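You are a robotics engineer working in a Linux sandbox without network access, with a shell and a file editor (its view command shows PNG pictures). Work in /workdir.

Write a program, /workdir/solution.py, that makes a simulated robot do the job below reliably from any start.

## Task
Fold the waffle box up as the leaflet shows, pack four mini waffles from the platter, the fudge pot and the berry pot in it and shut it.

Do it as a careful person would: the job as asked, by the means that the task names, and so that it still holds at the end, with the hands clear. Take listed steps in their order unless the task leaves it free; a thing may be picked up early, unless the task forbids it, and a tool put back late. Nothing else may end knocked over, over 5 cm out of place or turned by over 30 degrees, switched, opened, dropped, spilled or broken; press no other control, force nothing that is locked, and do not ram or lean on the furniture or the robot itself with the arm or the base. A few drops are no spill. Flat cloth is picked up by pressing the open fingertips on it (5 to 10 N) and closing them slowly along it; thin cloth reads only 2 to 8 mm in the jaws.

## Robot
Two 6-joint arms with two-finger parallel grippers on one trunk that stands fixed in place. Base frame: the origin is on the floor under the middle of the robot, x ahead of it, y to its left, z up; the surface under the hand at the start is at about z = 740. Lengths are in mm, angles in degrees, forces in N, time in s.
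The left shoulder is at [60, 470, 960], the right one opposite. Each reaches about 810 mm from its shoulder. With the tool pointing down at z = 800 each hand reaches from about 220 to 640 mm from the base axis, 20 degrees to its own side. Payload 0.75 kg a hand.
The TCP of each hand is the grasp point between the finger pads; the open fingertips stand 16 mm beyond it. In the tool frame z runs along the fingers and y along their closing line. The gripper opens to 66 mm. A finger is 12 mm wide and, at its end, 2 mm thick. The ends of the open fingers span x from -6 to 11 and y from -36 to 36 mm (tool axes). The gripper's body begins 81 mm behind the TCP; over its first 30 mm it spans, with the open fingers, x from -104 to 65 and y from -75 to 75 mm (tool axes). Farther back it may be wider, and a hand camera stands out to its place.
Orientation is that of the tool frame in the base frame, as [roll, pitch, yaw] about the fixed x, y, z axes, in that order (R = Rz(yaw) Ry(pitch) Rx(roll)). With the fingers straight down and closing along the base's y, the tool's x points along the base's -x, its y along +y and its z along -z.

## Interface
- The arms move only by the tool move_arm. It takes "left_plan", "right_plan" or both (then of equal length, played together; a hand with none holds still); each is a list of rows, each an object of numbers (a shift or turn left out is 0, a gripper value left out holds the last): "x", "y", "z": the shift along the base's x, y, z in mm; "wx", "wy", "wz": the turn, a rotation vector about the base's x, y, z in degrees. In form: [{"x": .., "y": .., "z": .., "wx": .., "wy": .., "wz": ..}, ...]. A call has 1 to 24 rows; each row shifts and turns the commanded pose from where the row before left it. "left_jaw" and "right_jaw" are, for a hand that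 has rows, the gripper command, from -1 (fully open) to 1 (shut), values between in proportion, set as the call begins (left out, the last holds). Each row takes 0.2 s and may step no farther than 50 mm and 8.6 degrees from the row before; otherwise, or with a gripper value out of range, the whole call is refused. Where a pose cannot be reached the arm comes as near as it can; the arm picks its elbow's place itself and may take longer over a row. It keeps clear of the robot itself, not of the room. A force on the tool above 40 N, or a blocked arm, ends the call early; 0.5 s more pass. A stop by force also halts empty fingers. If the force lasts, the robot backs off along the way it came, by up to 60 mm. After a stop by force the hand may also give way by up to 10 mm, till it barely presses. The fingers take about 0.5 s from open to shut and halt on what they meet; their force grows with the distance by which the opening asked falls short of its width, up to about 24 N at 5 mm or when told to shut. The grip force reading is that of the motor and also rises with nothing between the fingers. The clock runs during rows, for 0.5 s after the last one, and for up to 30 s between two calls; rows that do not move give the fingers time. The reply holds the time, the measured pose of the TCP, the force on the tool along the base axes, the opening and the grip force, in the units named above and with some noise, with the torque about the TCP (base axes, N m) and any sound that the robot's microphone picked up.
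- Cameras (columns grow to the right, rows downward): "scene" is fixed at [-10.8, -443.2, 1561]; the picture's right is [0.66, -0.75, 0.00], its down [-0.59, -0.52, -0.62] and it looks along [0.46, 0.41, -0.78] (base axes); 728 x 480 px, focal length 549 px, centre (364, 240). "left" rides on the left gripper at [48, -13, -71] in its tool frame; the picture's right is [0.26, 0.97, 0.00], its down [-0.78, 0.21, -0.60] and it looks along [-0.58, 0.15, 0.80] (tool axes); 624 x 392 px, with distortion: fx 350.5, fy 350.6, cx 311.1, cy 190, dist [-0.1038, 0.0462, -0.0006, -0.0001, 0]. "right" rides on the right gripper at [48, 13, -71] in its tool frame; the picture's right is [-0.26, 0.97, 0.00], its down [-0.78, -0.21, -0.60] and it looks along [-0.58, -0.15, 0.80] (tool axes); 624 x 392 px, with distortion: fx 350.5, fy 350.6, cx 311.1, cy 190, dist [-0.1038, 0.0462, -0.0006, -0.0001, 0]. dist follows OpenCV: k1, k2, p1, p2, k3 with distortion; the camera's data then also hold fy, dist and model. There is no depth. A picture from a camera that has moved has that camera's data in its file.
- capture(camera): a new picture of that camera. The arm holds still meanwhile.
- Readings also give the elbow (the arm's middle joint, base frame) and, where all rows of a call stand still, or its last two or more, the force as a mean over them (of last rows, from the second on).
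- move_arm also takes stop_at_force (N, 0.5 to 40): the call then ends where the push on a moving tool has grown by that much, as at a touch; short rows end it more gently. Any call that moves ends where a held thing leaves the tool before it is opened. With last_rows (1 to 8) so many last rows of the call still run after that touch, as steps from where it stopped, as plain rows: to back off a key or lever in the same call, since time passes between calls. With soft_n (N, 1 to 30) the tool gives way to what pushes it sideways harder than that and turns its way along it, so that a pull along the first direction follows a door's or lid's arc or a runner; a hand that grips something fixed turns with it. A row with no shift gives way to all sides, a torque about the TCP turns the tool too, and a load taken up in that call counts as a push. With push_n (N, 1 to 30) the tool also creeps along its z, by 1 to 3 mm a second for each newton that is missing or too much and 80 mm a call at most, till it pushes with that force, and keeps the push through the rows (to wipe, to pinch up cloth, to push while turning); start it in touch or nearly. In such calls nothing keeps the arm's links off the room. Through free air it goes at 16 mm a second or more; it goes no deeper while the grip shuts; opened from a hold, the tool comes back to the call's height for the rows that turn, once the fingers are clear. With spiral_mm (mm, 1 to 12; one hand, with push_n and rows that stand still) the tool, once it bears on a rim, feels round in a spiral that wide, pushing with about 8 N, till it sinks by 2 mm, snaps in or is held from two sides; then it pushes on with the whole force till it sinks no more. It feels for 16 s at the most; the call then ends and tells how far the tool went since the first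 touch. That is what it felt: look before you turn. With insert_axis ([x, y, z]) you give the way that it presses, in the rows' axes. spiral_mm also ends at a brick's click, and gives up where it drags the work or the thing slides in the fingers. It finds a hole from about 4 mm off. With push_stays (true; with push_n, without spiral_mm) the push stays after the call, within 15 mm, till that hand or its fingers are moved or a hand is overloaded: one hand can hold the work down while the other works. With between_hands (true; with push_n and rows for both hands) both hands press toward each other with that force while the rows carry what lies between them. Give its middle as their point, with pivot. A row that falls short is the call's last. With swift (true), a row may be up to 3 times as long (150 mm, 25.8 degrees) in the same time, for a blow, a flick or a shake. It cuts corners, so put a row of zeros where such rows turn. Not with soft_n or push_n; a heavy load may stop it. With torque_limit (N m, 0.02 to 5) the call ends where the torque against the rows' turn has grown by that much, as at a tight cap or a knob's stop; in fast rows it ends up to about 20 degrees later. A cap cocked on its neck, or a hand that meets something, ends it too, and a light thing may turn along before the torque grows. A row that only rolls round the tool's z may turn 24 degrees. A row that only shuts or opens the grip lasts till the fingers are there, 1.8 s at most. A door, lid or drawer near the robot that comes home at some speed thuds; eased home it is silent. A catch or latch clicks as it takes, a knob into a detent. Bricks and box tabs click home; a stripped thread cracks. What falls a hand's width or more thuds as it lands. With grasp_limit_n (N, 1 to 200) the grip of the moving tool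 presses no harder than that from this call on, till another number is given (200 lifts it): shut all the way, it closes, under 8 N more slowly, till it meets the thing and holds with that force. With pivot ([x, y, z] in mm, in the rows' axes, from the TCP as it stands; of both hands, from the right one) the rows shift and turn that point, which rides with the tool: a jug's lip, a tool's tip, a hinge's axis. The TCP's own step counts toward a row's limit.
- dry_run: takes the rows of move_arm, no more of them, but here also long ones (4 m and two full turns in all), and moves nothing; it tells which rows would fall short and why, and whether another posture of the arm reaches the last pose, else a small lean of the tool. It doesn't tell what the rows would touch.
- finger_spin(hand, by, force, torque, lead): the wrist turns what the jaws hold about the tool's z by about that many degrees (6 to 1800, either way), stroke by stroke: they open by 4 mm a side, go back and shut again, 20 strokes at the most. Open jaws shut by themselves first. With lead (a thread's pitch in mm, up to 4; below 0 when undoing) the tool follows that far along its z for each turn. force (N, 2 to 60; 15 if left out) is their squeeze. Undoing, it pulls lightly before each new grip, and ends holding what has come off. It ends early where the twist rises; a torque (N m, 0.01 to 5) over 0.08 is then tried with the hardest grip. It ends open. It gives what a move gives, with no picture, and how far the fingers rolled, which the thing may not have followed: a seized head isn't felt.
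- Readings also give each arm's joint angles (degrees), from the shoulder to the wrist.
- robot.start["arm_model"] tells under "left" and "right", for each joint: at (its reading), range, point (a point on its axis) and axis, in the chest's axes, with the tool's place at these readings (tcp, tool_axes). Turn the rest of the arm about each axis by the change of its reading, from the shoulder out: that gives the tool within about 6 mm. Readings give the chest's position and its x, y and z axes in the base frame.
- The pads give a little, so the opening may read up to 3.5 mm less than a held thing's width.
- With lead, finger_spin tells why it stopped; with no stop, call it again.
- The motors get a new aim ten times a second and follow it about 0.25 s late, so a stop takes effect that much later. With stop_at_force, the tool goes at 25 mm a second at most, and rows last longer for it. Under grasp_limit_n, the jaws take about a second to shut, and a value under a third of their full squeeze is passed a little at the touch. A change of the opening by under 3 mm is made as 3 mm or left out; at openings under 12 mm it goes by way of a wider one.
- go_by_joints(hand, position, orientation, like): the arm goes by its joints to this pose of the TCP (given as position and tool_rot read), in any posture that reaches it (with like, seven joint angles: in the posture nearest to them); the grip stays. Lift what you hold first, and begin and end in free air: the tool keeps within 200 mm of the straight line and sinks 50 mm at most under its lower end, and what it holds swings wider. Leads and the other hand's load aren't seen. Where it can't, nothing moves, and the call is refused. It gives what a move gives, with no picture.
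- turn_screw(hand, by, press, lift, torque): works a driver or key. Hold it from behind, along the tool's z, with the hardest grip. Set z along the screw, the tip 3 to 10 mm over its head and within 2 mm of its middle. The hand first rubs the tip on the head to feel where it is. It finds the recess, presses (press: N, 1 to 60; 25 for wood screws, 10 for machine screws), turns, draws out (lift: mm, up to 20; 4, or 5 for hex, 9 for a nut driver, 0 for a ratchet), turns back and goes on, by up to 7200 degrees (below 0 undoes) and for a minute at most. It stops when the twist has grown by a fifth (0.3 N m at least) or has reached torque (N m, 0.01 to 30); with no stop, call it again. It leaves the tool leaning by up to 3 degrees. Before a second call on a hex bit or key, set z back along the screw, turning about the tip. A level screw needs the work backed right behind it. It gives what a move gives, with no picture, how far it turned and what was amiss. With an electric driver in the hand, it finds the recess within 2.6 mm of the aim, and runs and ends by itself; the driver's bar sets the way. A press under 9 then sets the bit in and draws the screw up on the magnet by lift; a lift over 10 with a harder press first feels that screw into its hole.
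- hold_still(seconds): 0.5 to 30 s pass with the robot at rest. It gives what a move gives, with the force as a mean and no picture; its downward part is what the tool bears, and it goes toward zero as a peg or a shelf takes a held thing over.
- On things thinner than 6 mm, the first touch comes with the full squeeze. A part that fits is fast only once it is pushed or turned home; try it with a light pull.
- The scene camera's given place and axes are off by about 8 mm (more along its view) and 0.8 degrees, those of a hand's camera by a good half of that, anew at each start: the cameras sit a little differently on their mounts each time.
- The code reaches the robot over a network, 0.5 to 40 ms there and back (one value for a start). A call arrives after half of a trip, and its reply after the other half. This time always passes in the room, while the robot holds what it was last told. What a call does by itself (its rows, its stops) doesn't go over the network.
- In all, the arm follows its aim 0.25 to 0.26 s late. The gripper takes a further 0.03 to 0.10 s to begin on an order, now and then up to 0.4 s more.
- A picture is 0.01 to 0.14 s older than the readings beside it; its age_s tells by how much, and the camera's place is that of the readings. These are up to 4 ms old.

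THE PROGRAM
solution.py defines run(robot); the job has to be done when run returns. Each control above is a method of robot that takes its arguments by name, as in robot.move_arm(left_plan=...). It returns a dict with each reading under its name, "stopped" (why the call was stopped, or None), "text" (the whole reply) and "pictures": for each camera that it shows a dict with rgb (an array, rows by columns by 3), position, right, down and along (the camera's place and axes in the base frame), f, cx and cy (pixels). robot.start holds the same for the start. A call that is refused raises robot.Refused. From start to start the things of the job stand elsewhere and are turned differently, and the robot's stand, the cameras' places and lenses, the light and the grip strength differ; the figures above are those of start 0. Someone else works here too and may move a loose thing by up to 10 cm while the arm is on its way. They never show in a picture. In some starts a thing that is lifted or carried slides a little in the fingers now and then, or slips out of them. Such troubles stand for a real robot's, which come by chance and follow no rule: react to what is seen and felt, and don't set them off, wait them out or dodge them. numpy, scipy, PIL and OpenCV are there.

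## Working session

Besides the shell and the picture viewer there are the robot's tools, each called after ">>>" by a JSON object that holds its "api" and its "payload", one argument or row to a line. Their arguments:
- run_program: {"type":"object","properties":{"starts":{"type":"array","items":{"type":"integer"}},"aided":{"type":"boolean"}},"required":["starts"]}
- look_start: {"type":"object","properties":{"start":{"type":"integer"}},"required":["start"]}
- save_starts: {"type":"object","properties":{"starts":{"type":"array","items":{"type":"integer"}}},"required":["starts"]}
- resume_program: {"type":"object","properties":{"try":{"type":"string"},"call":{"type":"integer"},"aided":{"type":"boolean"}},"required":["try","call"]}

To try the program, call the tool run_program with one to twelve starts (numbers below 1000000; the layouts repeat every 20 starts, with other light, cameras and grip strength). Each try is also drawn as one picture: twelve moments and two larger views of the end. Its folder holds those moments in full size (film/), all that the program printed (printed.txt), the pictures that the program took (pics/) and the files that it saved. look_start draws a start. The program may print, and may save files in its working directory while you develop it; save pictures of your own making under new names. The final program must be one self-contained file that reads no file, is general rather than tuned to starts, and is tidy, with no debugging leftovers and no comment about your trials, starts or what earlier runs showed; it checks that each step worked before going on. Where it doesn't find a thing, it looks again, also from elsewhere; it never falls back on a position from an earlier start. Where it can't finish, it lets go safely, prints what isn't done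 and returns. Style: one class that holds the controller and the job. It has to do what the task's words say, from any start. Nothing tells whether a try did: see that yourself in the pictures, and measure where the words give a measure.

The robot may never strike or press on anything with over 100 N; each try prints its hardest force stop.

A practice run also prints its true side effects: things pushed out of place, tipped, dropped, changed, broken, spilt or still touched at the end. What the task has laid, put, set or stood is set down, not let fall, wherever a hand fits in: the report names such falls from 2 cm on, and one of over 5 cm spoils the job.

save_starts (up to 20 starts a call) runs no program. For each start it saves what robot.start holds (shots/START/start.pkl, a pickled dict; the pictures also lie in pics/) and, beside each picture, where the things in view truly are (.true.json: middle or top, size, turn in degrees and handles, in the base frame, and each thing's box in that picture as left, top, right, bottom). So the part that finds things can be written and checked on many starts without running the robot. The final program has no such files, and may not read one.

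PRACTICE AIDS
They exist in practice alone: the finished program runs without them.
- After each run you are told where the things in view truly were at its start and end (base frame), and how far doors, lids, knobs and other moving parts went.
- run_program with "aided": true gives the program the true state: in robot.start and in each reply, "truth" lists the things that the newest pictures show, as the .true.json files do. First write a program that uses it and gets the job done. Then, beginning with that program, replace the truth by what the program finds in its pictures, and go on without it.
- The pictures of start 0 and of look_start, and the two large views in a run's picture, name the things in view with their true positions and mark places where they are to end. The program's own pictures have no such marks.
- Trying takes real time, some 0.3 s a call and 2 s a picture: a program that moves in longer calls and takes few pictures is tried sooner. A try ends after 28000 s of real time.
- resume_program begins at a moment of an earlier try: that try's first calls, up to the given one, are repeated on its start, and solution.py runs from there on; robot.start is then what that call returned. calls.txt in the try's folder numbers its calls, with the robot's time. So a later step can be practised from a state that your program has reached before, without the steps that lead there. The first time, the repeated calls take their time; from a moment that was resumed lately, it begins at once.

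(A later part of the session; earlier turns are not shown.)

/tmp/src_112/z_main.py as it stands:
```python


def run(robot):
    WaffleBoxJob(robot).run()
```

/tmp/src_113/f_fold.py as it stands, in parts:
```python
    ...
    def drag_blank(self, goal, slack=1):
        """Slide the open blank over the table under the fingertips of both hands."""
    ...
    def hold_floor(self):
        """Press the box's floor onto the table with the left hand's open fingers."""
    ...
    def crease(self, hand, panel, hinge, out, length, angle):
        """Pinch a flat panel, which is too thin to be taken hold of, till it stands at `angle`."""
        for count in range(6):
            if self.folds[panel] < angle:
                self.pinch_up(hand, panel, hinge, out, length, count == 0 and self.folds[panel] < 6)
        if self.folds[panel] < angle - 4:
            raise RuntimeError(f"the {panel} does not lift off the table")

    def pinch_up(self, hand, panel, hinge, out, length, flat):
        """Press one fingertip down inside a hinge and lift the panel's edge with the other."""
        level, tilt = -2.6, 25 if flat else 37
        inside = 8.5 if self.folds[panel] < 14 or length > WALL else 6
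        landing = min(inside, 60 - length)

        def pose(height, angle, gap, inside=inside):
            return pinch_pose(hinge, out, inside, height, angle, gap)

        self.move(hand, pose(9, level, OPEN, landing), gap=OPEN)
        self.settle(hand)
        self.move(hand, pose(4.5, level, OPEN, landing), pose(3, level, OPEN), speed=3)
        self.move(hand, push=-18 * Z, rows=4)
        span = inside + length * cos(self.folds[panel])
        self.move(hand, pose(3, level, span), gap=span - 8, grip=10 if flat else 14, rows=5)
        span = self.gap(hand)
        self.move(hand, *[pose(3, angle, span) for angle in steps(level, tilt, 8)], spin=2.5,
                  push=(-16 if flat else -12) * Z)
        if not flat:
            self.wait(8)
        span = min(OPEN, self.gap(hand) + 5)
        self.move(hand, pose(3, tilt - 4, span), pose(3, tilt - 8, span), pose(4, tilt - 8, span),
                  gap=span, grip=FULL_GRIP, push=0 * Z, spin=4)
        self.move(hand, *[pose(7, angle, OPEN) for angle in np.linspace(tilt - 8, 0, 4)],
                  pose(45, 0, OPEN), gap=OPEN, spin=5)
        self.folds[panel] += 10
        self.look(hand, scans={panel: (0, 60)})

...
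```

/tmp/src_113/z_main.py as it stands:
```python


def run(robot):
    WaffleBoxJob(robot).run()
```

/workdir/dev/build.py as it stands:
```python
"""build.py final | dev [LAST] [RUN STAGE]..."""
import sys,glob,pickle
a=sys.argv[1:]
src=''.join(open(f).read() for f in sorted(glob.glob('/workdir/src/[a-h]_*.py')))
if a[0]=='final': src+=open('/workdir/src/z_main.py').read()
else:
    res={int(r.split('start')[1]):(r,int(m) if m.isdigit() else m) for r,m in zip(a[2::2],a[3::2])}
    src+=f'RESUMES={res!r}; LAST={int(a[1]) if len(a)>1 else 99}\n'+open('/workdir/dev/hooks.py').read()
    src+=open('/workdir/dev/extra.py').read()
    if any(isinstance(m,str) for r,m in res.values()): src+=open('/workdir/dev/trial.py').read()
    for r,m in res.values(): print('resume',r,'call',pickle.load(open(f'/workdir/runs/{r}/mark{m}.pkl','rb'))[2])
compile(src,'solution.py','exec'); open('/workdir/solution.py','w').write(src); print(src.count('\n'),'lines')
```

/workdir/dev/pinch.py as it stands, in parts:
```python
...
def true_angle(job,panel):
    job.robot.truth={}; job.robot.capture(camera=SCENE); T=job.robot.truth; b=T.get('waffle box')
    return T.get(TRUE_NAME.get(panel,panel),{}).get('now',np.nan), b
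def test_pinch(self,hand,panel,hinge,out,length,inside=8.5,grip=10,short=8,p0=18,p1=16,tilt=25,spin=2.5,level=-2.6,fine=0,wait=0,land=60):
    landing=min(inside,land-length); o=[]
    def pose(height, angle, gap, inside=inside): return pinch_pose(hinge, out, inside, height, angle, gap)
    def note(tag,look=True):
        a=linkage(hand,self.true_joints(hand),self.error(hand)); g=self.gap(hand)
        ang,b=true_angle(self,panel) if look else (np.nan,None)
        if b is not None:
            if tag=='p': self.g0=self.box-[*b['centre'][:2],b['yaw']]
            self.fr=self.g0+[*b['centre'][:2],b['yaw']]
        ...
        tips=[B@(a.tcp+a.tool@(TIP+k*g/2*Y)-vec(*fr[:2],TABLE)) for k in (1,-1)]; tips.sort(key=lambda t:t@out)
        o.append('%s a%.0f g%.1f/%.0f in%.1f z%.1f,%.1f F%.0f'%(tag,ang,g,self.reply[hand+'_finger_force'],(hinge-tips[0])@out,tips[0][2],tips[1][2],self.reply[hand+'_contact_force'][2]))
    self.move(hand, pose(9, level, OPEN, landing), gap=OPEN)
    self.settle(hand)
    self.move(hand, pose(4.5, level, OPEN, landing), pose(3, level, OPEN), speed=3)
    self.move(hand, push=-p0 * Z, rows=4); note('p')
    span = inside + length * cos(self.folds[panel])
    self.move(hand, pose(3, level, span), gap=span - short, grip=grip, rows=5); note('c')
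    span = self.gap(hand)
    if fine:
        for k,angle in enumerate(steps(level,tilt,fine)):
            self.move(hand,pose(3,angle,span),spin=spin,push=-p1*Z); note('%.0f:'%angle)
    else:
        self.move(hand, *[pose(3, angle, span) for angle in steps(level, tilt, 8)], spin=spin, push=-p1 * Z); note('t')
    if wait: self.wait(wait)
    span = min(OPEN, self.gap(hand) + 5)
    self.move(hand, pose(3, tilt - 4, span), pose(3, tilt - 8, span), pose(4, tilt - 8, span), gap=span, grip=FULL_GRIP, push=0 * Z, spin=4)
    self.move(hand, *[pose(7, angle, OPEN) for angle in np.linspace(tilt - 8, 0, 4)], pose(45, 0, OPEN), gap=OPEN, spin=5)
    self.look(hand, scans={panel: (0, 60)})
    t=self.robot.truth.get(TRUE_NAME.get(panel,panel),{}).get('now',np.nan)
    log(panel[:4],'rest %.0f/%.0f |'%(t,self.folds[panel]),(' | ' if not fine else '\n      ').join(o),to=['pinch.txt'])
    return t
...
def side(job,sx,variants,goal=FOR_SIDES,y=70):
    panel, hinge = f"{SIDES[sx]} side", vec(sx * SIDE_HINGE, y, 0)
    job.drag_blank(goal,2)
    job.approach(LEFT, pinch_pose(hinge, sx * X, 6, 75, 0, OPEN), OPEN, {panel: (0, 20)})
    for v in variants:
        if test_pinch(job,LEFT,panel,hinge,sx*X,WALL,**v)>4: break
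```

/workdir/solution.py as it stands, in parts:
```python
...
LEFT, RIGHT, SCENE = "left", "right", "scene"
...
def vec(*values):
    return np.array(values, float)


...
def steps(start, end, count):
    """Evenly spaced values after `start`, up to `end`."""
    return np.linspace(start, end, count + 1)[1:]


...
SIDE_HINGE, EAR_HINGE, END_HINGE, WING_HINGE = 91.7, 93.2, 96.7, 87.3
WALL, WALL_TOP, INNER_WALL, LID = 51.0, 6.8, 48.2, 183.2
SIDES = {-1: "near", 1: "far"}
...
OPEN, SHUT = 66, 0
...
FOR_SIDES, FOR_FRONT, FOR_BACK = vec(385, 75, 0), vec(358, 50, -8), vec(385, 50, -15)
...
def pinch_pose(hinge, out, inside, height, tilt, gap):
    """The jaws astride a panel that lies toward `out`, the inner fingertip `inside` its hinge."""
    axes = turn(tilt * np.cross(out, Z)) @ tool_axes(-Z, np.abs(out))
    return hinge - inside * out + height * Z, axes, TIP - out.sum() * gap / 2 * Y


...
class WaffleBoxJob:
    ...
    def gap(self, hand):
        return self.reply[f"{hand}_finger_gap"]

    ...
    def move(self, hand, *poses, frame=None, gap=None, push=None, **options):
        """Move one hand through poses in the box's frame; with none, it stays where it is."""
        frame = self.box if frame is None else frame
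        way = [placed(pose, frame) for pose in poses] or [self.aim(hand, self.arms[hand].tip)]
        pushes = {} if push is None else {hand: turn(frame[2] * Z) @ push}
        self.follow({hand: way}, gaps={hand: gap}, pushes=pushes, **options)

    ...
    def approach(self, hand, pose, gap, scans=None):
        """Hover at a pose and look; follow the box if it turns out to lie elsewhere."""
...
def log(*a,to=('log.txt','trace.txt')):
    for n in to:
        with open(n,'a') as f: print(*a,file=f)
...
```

```bash
cd /workdir; tail -n 40 runs/114_*/pinch.txt
```

```text
==> runs/114_start102/pinch.txt <==
far  rest 3/3 | p a0 g66.0/0 in7.5 z1.7,-1.1 F22
      c a0 g58.1/8 in7.4 z1.3,-1.2 F11
      1: a5 g58.1/8 in7.9 z1.8,3.2 F10
      5: a10 g58.1/10 in7.3 z1.8,7.2 F9
      9: a14 g57.8/9 in7.3 z1.8,11.2 F10
      13: a18 g57.5/8 in7.3 z2.1,15.0 F10
      17: a3 g50.7/0 in7.1 z2.3,17.0 F10
      21: a3 g50.3/0 in7.2 z2.3,20.1 F9
      25: a3 g50.0/0 in7.1 z2.3,23.1 F10
far  rest 6/6 | p a3 g65.6/0 in11.5 z1.6,-1.2 F24
      c a3 g61.9/8 in11.9 z1.8,-0.7 F12
      1: a8 g61.5/8 in11.7 z2.0,3.8 F9
      5: a13 g61.5/10 in11.8 z1.9,7.9 F10
      9: a18 g61.2/8 in11.8 z2.0,11.8 F10
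      13: a6 g54.4/0 in5.6 z2.3,14.7 F7
      17: a6 g49.0/0 in4.6 z2.0,16.1 F10
      21: a6 g48.6/0 in4.5 z2.2,19.4 F10
      25: a6 g48.6/0 in4.4 z2.4,22.5 F9
near rest 10/10 | p a0 g66.0/1 in10.3 z1.7,-1.1 F22
      c a0 g60.9/9 in11.0 z1.7,-1.1 F21
      1: a5 g60.9/9 in11.0 z1.8,3.3 F21
      5: a10 g60.5/8 in11.1 z1.6,7.2 F21
      9: a14 g60.2/9 in11.0 z1.8,11.7 F21
      13: a19 g59.8/8 in10.8 z1.9,15.8 F22
      17: a24 g59.5/8 in11.1 z2.1,19.5 F21
      21: a29 g58.8/9 in11.0 z2.3,23.5 F21
      25: a33 g58.5/8 in11.0 z2.3,26.9 F21

==> runs/114_start114/pinch.txt <==
far  rest 3/3 | p a0 g65.5/0 in8.0 z2.2,-0.2 F22
      c a1 g58.1/8 in8.0 z2.0,-0.4 F11
      1: a5 g58.1/8 in8.3 z2.3,3.6 F10
      5: a10 g57.7/8 in8.3 z2.1,7.8 F9
      9: a14 g57.4/8 in8.3 z2.3,11.7 F11
      13: a18 g57.4/8 in8.5 z2.4,15.5 F10
      17: a3 g52.9/0 in7.3 z2.6,18.1 F11
      21: a3 g52.9/0 in7.5 z2.6,21.2 F10
      25: a3 g52.9/0 in7.6 z2.8,24.7 F11
far  rest 7/6 | p a3 g65.5/0 in9.3 z2.2,-0.2 F20
      c a4 g59.2/8 in9.2 z2.2,-0.2 F11
      1: a8 g59.2/9 in9.7 z2.3,4.0 F9
      5: a13 g58.8/9 in9.7 z2.3,7.8 F9
      9: a18 g58.5/8 in10.0 z2.5,12.1 F8
      13: a22 g57.7/9 in8.7 z2.5,15.4 F9
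      17: a23 g52.5/5 in4.1 z3.0,18.4 F7
      21: a7 g48.8/0 in1.4 z2.8,20.0 F8
      25: a7 g48.8/0 in1.4 z2.6,22.9 F9
ERR a move fell short

==> runs/114_start119/pinch.txt <==
far  rest 0/0 | p a0 g65.1/0 in8.8 z1.4,-1.5 F23
      c a1 g59.2/9 in8.5 z1.4,-0.9 F10
      1: a5 g58.9/8 in8.0 z1.5,3.0 F9
      5: a9 g58.9/8 in7.9 z1.7,7.0 F8
      9: a14 g58.6/9 in8.2 z1.7,10.9 F10
      13: a0 g52.1/0 in7.6 z1.8,13.3 F10
      17: a0 g51.8/0 in7.5 z2.0,16.8 F9
      21: a0 g51.5/0 in7.6 z2.0,20.0 F10
      25: a0 g51.5/0 in7.6 z2.5,23.8 F10
far  rest 0/-0 | p a0 g65.4/0 in11.7 z1.4,-1.5 F22
      c a0 g61.4/9 in10.8 z1.7,-0.8 F9
      1: a5 g61.1/8 in11.0 z1.8,3.2 F8
      5: a9 g60.8/8 in10.8 z1.8,7.2 F10
      9: a14 g60.5/10 in11.0 z1.9,11.5 F9
      13: a0 g50.5/0 in9.6 z1.9,13.2 F10
      17: a0 g47.4/0 in9.9 z2.0,15.4 F12
      21: a0 g47.1/0 in10.0 z2.0,18.3 F9
      25: a0 g46.8/0 in10.0 z2.4,21.6 F9
near rest 0/1 | p a0 g66.0/0 in9.0 z1.6,-1.1 F18
      c a0 g59.2/10 in9.0 z1.4,-1.1 F21
      1: a5 g58.9/9 in8.9 z1.8,3.3 F19
      5: a9 g58.9/8 in9.1 z1.7,7.3 F21
      9: a14 g58.6/9 in9.2 z1.7,11.4 F20
      13: a0 g48.0/0 in9.2 z1.9,13.2 F17
      17: a0 g48.0/0 in9.2 z2.0,16.2 F17
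      21: a0 g47.7/0 in9.1 z2.1,19.5 F17
      25: a0 g47.7/0 in9.2 z2.3,22.5 F16

==> runs/114_start120/pinch.txt <==
far  rest 0/-1 | p a0 g66.0/0 in7.7 z2.1,-0.5 F20
      c a0 g57.0/9 in7.9 z2.2,-0.1 F10
      1: a5 g57.0/8 in8.2 z2.0,3.6 F10
      5: a9 g56.7/8 in7.4 z2.4,7.7 F10
      9: a13 g56.7/8 in7.7 z2.4,11.6 F10
      13: a0 g51.0/0 in7.5 z2.4,14.0 F11
      17: a0 g50.4/0 in7.6 z2.6,17.2 F12
      21: a0 g50.1/0 in7.9 z2.7,20.3 F12
      25: a0 g50.1/0 in7.7 z2.8,23.7 F10
far  rest 0/-1 | p a0 g66.0/0 in9.0 z2.0,-0.6 F25
      c a0 g58.5/9 in8.8 z2.0,-0.4 F12
      1: a5 g58.2/8 in8.1 z2.3,4.1 F8
      5: a9 g58.2/8 in8.5 z2.2,7.5 F11
      9: a14 g57.9/9 in8.4 z2.6,12.1 F9
      13: a0 g47.7/0 in7.9 z2.5,13.1 F12
      17: a0 g47.4/0 in8.0 z2.6,16.1 F10
      21: a0 g47.4/0 in8.1 z2.6,19.4 F10
      25: a0 g47.1/0 in8.1 z2.7,22.3 F10
near rest 1/2 | p a0 g66.0/0 in9.8 z2.4,-0.4 F21
      c a0 g60.9/9 in10.6 z2.2,-0.5 F22
      1: a5 g60.6/9 in10.7 z2.4,3.9 F21
      5: a10 g60.6/8 in10.8 z2.1,8.0 F22
      9: a14 g60.0/9 in10.7 z2.4,12.1 F24
      13: a1 g53.4/0 in9.9 z2.4,14.7 F17
      17: a1 g49.8/0 in10.1 z2.7,17.0 F17
      21: a1 g49.5/0 in10.2 z2.7,20.4 F17
      25: a1 g49.5/0 in10.3 z2.8,23.6 F17
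```

```bash
cd /workdir
python3 - <<'E'
f='dev/pinch.py'; s=open(f).read()
s=s.replace("wait=0,land=60):","wait=0,land=60,grip2=0,pull=0):")
s=s.replace("""    span = self.gap(hand)
    if fine:""","""    span = self.gap(hand)
    if grip2: self.move(hand, pose(3, level, span), gap=span - short, grip=grip2, rows=4, push=-p1*Z-pull*out); note('g')
    if fine:""")
s=s.replace("spin=spin,push=-p1*Z)","spin=spin,push=-p1*Z-pull*out)").replace("spin=spin, push=-p1 * Z)","spin=spin, push=-p1 * Z-pull*out)")
s=s.replace("log(panel[:4],'rest","log(panel[:4],grip2,pull,p1,'rest")
open(f,'w').write(s)
E
cat > dev/pe.py <<'E'
def experiment(job):
    V=[dict(fine=4,inside=10,land=61,grip2=g,pull=h,p1=p) for g,h,p in ((12,3,18),(14,5,18),(16,6,21),(19,8,24))]
    side(job,1,V)
    side(job,-1,V)
E
python3 dev/build.py dev && cat dev/pinch.py dev/pe.py >> solution.py
```

```text
1870 lines
```

>>> {"api": "run_program", "payload": {
  "starts": [119,120,114],
  "aided": true
}}

```text
start 119: the program ran to its end; ended at 90 s after 102 calls; force stops 0; side effects: none; picture: runs/115_start119/film.png
truly, at the start (base frame, mm): waffle box middle [451.0, 22.0, 741.0], turned -5.0 degrees; mini waffle middle [465.0, -320.0, 758.0], turned -80.0 degrees; waffle box inside top [451.0, 23.0, 743.0], turned -5.0 degrees; mini waffle middle [379.0, -331.0, 758.0], turned -86.0 degrees; mini waffle middle [455.0, -237.0, 758.0], turned -85.0 degrees; mini waffle middle [369.0, -247.0, 758.0], turned -81.0 degrees; fudge pot middle [540.0, -227.0, 764.0], turned -74.0 degrees; berry pot middle [550.0, -310.0, 764.0], turned -94.0 degrees; waffle box left side middle [334.0, 31.0, 741.0], turned to 0.0 degrees (shut 90.0, open 0.0); waffle box left front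 ear middle [325.0, -91.0, 741.0], turned to -0.0 degrees (shut 90.0, open 0.0); waffle box left back ear middle [344.0, 153.0, 741.0], turned to 0.0 degrees (shut 90.0, open 0.0); waffle box front wall middle [441.0, -100.0, 741.0], turned to -0.0 degrees (shut 90.0, open 0.0); waffle box back wall middle [461.0, 144.0, 741.0], turned to -0.0 degrees (shut 90.0, open 0.0); waffle box wall top middle [439.0, -129.0, 741.0], turned to -0.0 degrees (shut 90.0, open 0.0); platter middle [459.0, -279.0, 744.0], turned -83.0 degrees; waffle box inner wall middle [437.0, -157.0, 741.0], turned to 0.0 degrees (shut 90.0, open 0.0)
truly, at the end (base frame, mm): waffle box middle [376.0, 69.0, 741.0], turned 1.0 degrees; mini waffle middle [465.0, -320.0, 758.0], turned -80.0 degrees; waffle box inside top [376.0, 71.0, 743.0], turned 1.0 degrees; mini waffle middle [379.0, -331.0, 758.0], turned -86.0 degrees; mini waffle middle [455.0, -237.0, 758.0], turned -85.0 degrees; mini waffle middle [369.0, -247.0, 758.0], turned -81.0 degrees; fudge pot middle [540.0, -227.0, 764.0], turned -74.0 degrees; berry pot middle [550.0, -310.0, 764.0], turned -94.0 degrees; waffle box left back ear middle [258.0, 189.0, 742.0], turned to 0.1 degrees (shut 90.0, open 0.0); waffle box left side middle [259.0, 68.0, 742.0], turned to 0.1 degrees (shut 90.0, open 0.0); waffle box back wall middle [375.0, 191.0, 742.0], turned to 0.1 degrees (shut 90.0, open 0.0); waffle box left front ear middle [261.0, -55.0, 742.0], turned to 0.0 degrees (shut 90.0, open 0.0); waffle box lid middle [373.0, 308.0, 742.0], turned to -0.1 degrees (shut 90.0, open 0.0); waffle box front wall middle [378.0, -53.0, 742.0], turned to 0.4 degrees (shut 90.0, open 0.0); waffle box right back ear middle [491.0, 192.0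, 746.0], turned to 0.2 degrees (shut 90.0, open 0.0); waffle box right side middle [493.0, 70.0, 745.0], turned to 8.8 degrees (shut 90.0, open 0.0)
truly, parts that move: waffle box left side turns from 90 (shut) to 0 (open) degrees: 0 at the start, 0 to 0.1 on the way, 0.1 at the end; waffle box left front ear turns from 90 (shut) to 0 (open) degrees: -0 at the start, -0 to 0.1 on the way, 0 at the end; waffle box left back ear turns from 90 (shut) to 0 (open) degrees: 0 at the start, 0 to 0.1 on the way, 0.1 at the end; waffle box front wall turns from 90 (shut) to 0 (open) degrees: -0 at the start, -0 to 0.4 on the way, 0.4 at the end; waffle box back wall turns from 90 (shut) to 0 (open) degrees: -0 at the start, -0.1 to 0.1 on the way, 0.1 at the end; waffle box wall top turns from 90 (shut) to 0 (open) degrees: -0 at the start, -0 to 0.2 on the way, 0.2 at the end; waffle box inner wall turns from 90 (shut) to 0 (open) degrees: 0 at the start, 0 to 0.1 on the way, 0.1 at the end; waffle box left lid wing turns from 90 (shut) to 0 (open) degrees: 0 at the start, 0 to 0.2 on the way, 0.2 at the end

start 120: the program ran to its end; ended at 87 s after 94 calls; force stops 0; side effects: none; picture: runs/115_start120/film.png
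truly, at the start (base frame, mm): waffle box middle [478.0, 57.0, 741.0], turned 1.0 degrees; mini waffle middle [482.0, -252.0, 758.0], turned -79.0 degrees; waffle box inside top [478.0, 59.0, 743.0], turned 1.0 degrees; mini waffle middle [417.0, -353.0, 758.0], turned -80.0 degrees; mini waffle middle [501.0, -334.0, 758.0], turned -74.0 degrees; mini waffle middle [398.0, -272.0, 758.0], turned -75.0 degrees; fudge pot middle [566.0, -233.0, 764.0], turned -68.0 degrees; berry pot middle [585.0, -315.0, 764.0], turned -88.0 degrees; platter middle [490.0, -293.0, 744.0], turned -77.0 degrees; waffle box left side middle [361.0, 55.0, 741.0], turned to 0.0 degrees (shut 90.0, open 0.0); waffle box left front ear middle [363.0, -67.0, 741.0], turned to -0.0 degrees (shut 90.0, open 0.0); waffle box inner wall middle [481.0, -123.0, 741.0], turned to 0.0 degrees (shut 90.0, open 0.0); waffle box left back ear middle [359.0, 177.0, 741.0], turned to 0.0 degrees (shut 90.0, open 0.0); waffle box wall top middle [480.0, -94.0, 741.0], turned to -0.0 degrees (shut 90.0, open 0.0); waffle box front wall middle [480.0, -65.0, 741.0], turned to -0.0 degrees (shut 90.0, open 0.0); waffle box back wall middle [476.0, 179.0, 741.0], turned to -0.0 degrees (shut 90.0, open 0.0)
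truly, at the end (base frame, mm): waffle box middle [365.0, 75.0, 741.0], turned 0.0 degrees; mini waffle middle [482.0, -252.0, 758.0], turned -79.0 degrees; waffle box inside top [365.0, 77.0, 743.0], turned 0.0 degrees; mini waffle middle [417.0, -353.0, 758.0], turned -80.0 degrees; mini waffle middle [501.0, -334.0, 758.0], turned -74.0 degrees; mini waffle middle [398.0, -272.0, 758.0], turned -75.0 degrees; fudge pot middle [566.0, -233.0, 764.0], turned -68.0 degrees; berry pot middle [585.0, -315.0, 764.0], turned -88.0 degrees; waffle box left back ear middle [248.0, 197.0, 742.0], turned to 0.0 degrees (shut 90.0, open 0.0); waffle box left side middle [248.0, 75.0, 742.0], turned to 0.1 degrees (shut 90.0, open 0.0); waffle box back wall middle [365.0, 197.0, 741.0], turned to 0.0 degrees (shut 90.0, open 0.0); waffle box left lid wing middle [258.0, 318.0, 742.0], turned to 0.2 degrees (shut 90.0, open 0.0); waffle box left front ear middle [248.0, -47.0, 742.0], turned to 0.0 degrees (shut 90.0, open 0.0); waffle box lid middle [365.0, 314.0, 741.0], turned to -0.0 degrees (shut 90.0, open 0.0); waffle box front wall middle [365.0, -47.0, 742.0], turned to 0.2 degrees (shut 90.0, open 0.0); waffle box right back ear middle [482.0, 197.0, 745.0], turned to 0.2 degrees (shut 90.0, open 0.0)
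truly, parts that move: waffle box left side turns from 90 (shut) to 0 (open) degrees: 0 at the start, 0 to 0.1 on the way, 0.1 at the end; waffle box left front ear turns from 90 (shut) to 0 (open) degrees: -0 at the start, -0 to -0 on the way, 0 at the end; waffle box inner wall turns from 90 (shut) to 0 (open) degrees: 0 at the start, 0 to 0.1 on the way, 0.1 at the end; waffle box left back ear turns from 90 (shut) to 0 (open) degrees: 0 at the start, 0 to 0 on the way, 0 at the end; waffle box wall top turns from 90 (shut) to 0 (open) degrees: -0 at the start, -0 to 0.2 on the way, 0.2 at the end; waffle box front wall turns from 90 (shut) to 0 (open) degrees: -0 at the start, -0 to 0.3 on the way, 0.2 at the end; waffle box back wall turns from 90 (shut) to 0 (open) degrees: -0 at the start, -0 to 0.2 on the way, 0 at the end; waffle box left lid wing turns from 90 (shut) to 0 (open) degrees: 0 at the start, 0 to 0.2 on the way, 0.2 at the end

start 114: the program ran to its end; ended at 55 s after 54 calls; force stops 0; side effects: none; picture: runs/115_start114/film.png
truly, at the start (base frame, mm): waffle box middle [436.0, 101.0, 741.0], turned -7.0 degrees; mini waffle middle [437.0, -352.0, 758.0], turned -81.0 degrees; waffle box inside top [437.0, 102.0, 743.0], turned -7.0 degrees; mini waffle middle [521.0, -334.0, 758.0], turned -75.0 degrees; mini waffle middle [419.0, -270.0, 758.0], turned -76.0 degrees; mini waffle middle [503.0, -252.0, 758.0], turned -80.0 degrees; fudge pot middle [587.0, -234.0, 764.0], turned -69.0 degrees; berry pot middle [605.0, -316.0, 764.0], turned -89.0 degrees; waffle box left front ear middle [306.0, -7.0, 741.0], turned to -0.0 degrees (shut 90.0, open 0.0); waffle box left side middle [320.0, 115.0,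 741.0], turned to 0.0 degrees (shut 90.0, open 0.0); waffle box front wall middle [422.0, -21.0, 741.0], turned to -0.0 degrees (shut 90.0, open 0.0); waffle box wall top middle [418.0, -49.0, 741.0], turned to -0.0 degrees (shut 90.0, open 0.0); waffle box inner wall middle [415.0, -78.0, 741.0], turned to 0.0 degrees (shut 90.0, open 0.0); platter middle [511.0, -293.0, 744.0], turned -78.0 degrees; waffle box right front ear middle [538.0, -35.0, 741.0], turned to -0.0 degrees (shut 90.0, open 0.0); waffle box left back ear middle [335.0, 236.0, 741.0], turned to 0.0 degrees (shut 90.0, open 0.0)
truly, at the end (base frame, mm): waffle box middle [372.0, 70.0, 741.0], turned -2.0 degrees; mini waffle middle [437.0, -352.0, 758.0], turned -81.0 degrees; waffle box inside top [372.0, 72.0, 743.0], turned -2.0 degrees; mini waffle middle [521.0, -334.0, 758.0], turned -75.0 degrees; mini waffle middle [419.0, -270.0, 758.0], turned -76.0 degrees; mini waffle middle [503.0, -252.0, 758.0], turned -80.0 degrees; fudge pot middle [587.0, -234.0, 764.0], turned -69.0 degrees; berry pot middle [605.0, -316.0, 764.0], turned -89.0 degrees; waffle box left back ear middle [259.0, 196.0, 742.0], turned to 0.0 degrees (shut 90.0, open 0.0); waffle box left side middle [254.0, 74.0, 742.0], turned to 0.1 degrees (shut 90.0, open 0.0); waffle box back wall middle [376.0, 193.0, 742.0], turned to 0.0 degrees (shut 90.0, open 0.0); waffle box left lid wing middle [273.0, 317.0, 742.0], turned to 0.1 degrees (shut 90.0, open 0.0); waffle box left front ear middle [250.0, -48.0, 742.0], turned to 0.0 degrees (shut 90.0, open 0.0); waffle box lid middle [380.0, 310.0, 742.0], turned to -0.0 degrees (shut 90.0, open 0.0); waffle box front wall middle [367.0, -52.0, 742.0], turned to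 0.1 degrees (shut 90.0, open 0.0); waffle box right back ear middle [493.0, 188.0, 744.0], turned to 0.1 degrees (shut 90.0, open 0.0)
truly, parts that move: waffle box left front ear turns from 90 (shut) to 0 (open) degrees: -0 at the start, -0 to -0 on the way, 0 at the end; waffle box left side turns from 90 (shut) to 0 (open) degrees: 0 at the start, 0 to 0.1 on the way, 0.1 at the end; waffle box front wall turns from 90 (shut) to 0 (open) degrees: -0 at the start, -0 to 0.1 on the way, 0.1 at the end; waffle box wall top turns from 90 (shut) to 0 (open) degrees: -0 at the start, -0 to 0.1 on the way, 0.1 at the end; waffle box inner wall turns from 90 (shut) to 0 (open) degrees: 0 at the start, 0 to 0 on the way, 0 at the end; waffle box right front ear turns from 90 (shut) to 0 (open) degrees: -0 at the start, -0 to 0.1 on the way, 0.1 at the end; waffle box left back ear turns from 90 (shut) to 0 (open) degrees: 0 at the start, 0 to 0 on the way, 0 at the end; waffle box left lid wing turns from 90 (shut) to 0 (open) degrees: 0 at the start, 0 to 0.1 on the way, 0.1 at the end
```

```bash
cd /workdir; tail -n 60 runs/115_*/pinch.txt; grep -h "STOP\|SHORT" runs/115_*/log.txt runs/114_*/log.txt | cut -c1-300
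```

```text
==> runs/115_start114/pinch.txt <==
far  12 3 18 rest 5/5 | p a0 g65.1/0 in7.4 z2.0,-0.4 F20
      c a0 g57.7/8 in7.7 z2.0,-0.6 F12
      g a0 g57.7/11 in7.5 z2.1,-0.3 F11
      4: a8 g57.4/11 in7.3 z2.2,6.2 F11
      11: a15 g57.0/11 in7.6 z2.4,12.9 F12
      18: a5 g49.6/0 in2.7 z2.3,17.3 F11
      25: a5 g49.6/0 in2.8 z2.7,23.0 F13
ERR a move fell short

==> runs/115_start119/pinch.txt <==
far  12 3 18 rest 0/1 | p a0 g65.1/0 in9.5 z1.4,-1.4 F22
      c a1 g60.1/9 in9.5 z1.6,-0.7 F10
      g a0 g53.3/5 in1.9 z1.5,-1.2 F11
      4: a7 g53.0/5 in2.0 z1.7,4.9 F12
      11: a0 g51.1/0 in2.1 z1.6,10.8 F12
      18: a0 g50.8/0 in2.1 z2.0,17.1 F11
      25: a0 g50.5/0 in2.0 z2.5,23.3 F10
far  14 5 18 rest 0/0 | p a0 g65.7/0 in10.0 z1.3,-1.4 F22
      c a1 g60.8/9 in10.2 z1.6,-0.8 F9
      g a1 g58.0/13 in8.4 z1.4,-1.2 F20
      4: a8 g58.0/12 in8.8 z1.8,5.7 F11
      11: a0 g51.8/0 in4.8 z2.0,11.5 F12
      18: a0 g51.8/0 in5.1 z2.0,17.4 F13
      25: a0 g51.5/0 in5.2 z2.3,23.5 F11
far  16 6 21 rest 9/10 | p a0 g66.0/0 in10.7 z1.2,-1.5 F24
      c a0 g61.1/9 in10.4 z1.6,-0.9 F11
      g a0 g57.4/13 in6.6 z1.2,-1.3 F25
      4: a7 g57.4/12 in6.8 z1.6,5.1 F14
      11: a15 g56.7/11 in6.8 z1.9,12.2 F14
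      18: a23 g56.1/9 in6.3 z1.9,18.6 F15
      25: a31 g55.5/6 in6.3 z2.3,25.1 F17
ERR a move fell short

==> runs/115_start120/pinch.txt <==
far  12 3 18 rest 0/-0 | p a0 g66.0/0 in7.5 z1.7,-0.9 F22
      c a0 g56.7/9 in7.4 z2.1,-0.2 F11
      g a0 g56.7/10 in8.5 z2.2,-0.1 F12
      4: a8 g56.4/10 in8.6 z2.4,6.8 F13
      11: a15 g56.1/10 in7.6 z2.4,12.8 F14
      18: a0 g48.0/0 in7.9 z2.5,16.9 F16
      25: a0 g47.7/0 in7.8 z3.0,22.6 F17
far  14 5 18 rest 1/0 | p a0 g65.7/0 in9.4 z2.0,-0.5 F24
      c a1 g59.1/10 in9.6 z2.0,-0.5 F11
      g a0 g53.4/6 in3.7 z2.2,-0.6 F10
      4: a8 g53.1/6 in3.8 z2.3,5.5 F14
      11: a13 g53.1/5 in3.8 z2.4,11.9 F15
      18: a1 g50.7/0 in3.8 z2.6,17.5 F16
      25: a1 g50.4/0 in4.1 z2.7,23.3 F14
far  16 6 21 rest 8/9 | p a1 g66.0/0 in8.0 z2.0,-0.6 F22
      c a1 g57.0/9 in7.8 z2.2,-0.1 F12
      g a1 g52.5/9 in2.3 z2.1,-0.1 F24
      4: a8 g52.2/9 in2.7 z2.4,5.8 F14
      11: a15 g51.9/8 in2.7 z2.6,11.9 F16
      18: a22 g51.6/7 in3.0 z2.7,18.0 F16
      25: a29 g51.3/6 in3.5 z2.7,23.9 F16
ERR a move fell short
  #52 SHORT ["left hand out of reach, approached as far as the arm can: row 2 (row 2: the arm would meet the robot's body; short by 4.0 mm and 1.0 degrees)"]
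  #100 SHORT ["left hand out of reach, approached as far as the arm can: row 2 (row 2: the arm would meet the robot's body; short by 4.0 mm and 0.0 degrees)"]
  #92 SHORT ["left hand out of reach, approached as far as the arm can: row 3 (row 3: the arm would meet the robot's body; short by 5.0 mm and 0.0 degrees)"]
  #84 SHORT ["left hand out of reach, approached as far as the arm can: row 3 (row 3: the arm would meet the robot's body; short by 5.0 mm and 1.0 degrees)"]
```

```bash
cd /workdir
python3 - <<'E'
def sub(f,a,b,n=1):
    s=open(f).read(); assert s.count(a)==n,(f,a,s.count(a)); open(f,'w').write(s.replace(a,b))
f='src/f_fold.py'
sub(f,'''        for count in range(6):
            if self.folds[panel] < angle:
                self.pinch_up(hand, panel, hinge, out, length, count == 0 and self.folds[panel] < 6)
''','''        for _ in range(6):
            if self.folds[panel] < angle:
                self.pinch_up(hand, panel, hinge, out, length)
''')
sub(f,'''    def pinch_up(self, hand, panel, hinge, out, length, flat):
        """Press one fingertip down inside a hinge and lift the panel's edge with the other."""
        level, tilt = -2.6, 25 if flat else 37
''','''    def pinch_up(self, hand, panel, hinge, out, length):
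        """Press one fingertip down inside a hinge and lift the panel's edge with the other.

        The edge hangs on the outer pad by friction; an inward pull adds to the squeeze there."""
        level, tilt = -2.6, 37
''')
sub(f,'''        self.move(hand, pose(3, level, span), gap=span - 8, grip=10 if flat else 14, rows=5)
        span = self.gap(hand)
        self.move(hand, *[pose(3, angle, span) for angle in steps(level, tilt, 8)], spin=2.5,
                  push=(-16 if flat else -12) * Z)
        if not flat:
            self.wait(8)
''','''        self.move(hand, pose(3, level, span), gap=span - 10, grip=10, rows=5)
        span = self.gap(hand)
        self.move(hand, pose(3, level, span), push=-22 * Z - 7 * out, rows=3)
        self.move(hand, *[pose(3, angle, span) for angle in steps(level, tilt, 8)], spin=2.5,
                  grip=12, push=-14 * Z - 4 * out)
        self.wait(8)
''')
E
cat > dev/pe.py <<'E'
def experiment(job):
    base=job.wait
    def wait(s):
        g=job.gap(job.hand); f=job.reply[job.hand+'_finger_force']; a,b=true_angle(job,job.panel); job.o=f'max {a:.0f} g{g:.0f}/{f:.0f}'; base(s)
    job.wait=wait; pinch=job.pinch_up
    def pinch_up(hand,panel,*a):
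        job.hand,job.panel=hand,panel; b=job.box; pinch(hand,panel,*a)
        log(panel[:4],job.o,'rest %.0f'%job.folds[panel],'moved',job.box-b,to=['pinch.txt'])
    job.pinch_up=pinch_up
    for sx in (-1,1):
        panel, hinge = f"{SIDES[sx]} side", vec(sx * SIDE_HINGE, 70, 0)
        job.drag_blank(FOR_SIDES, 1 if sx<0 else 4)
        job.approach(LEFT, pinch_pose(hinge, sx * X, 6, 75, 0, OPEN), OPEN, {panel: (0, 20)})
        job.crease(LEFT, panel, hinge, sx * X, WALL, 27)
    job.hold_floor(); hinge=-147.6*Y
    job.approach(RIGHT, pinch_pose(hinge, -Y, 6, 75, 0, OPEN), OPEN, {"wall top": (0, 60)})
    job.crease(RIGHT, "wall top", hinge, -Y, WALL_TOP + INNER_WALL, 20)
E
python3 dev/build.py dev && cat dev/pinch.py dev/pe.py >> solution.py
```

```text
1872 lines
```

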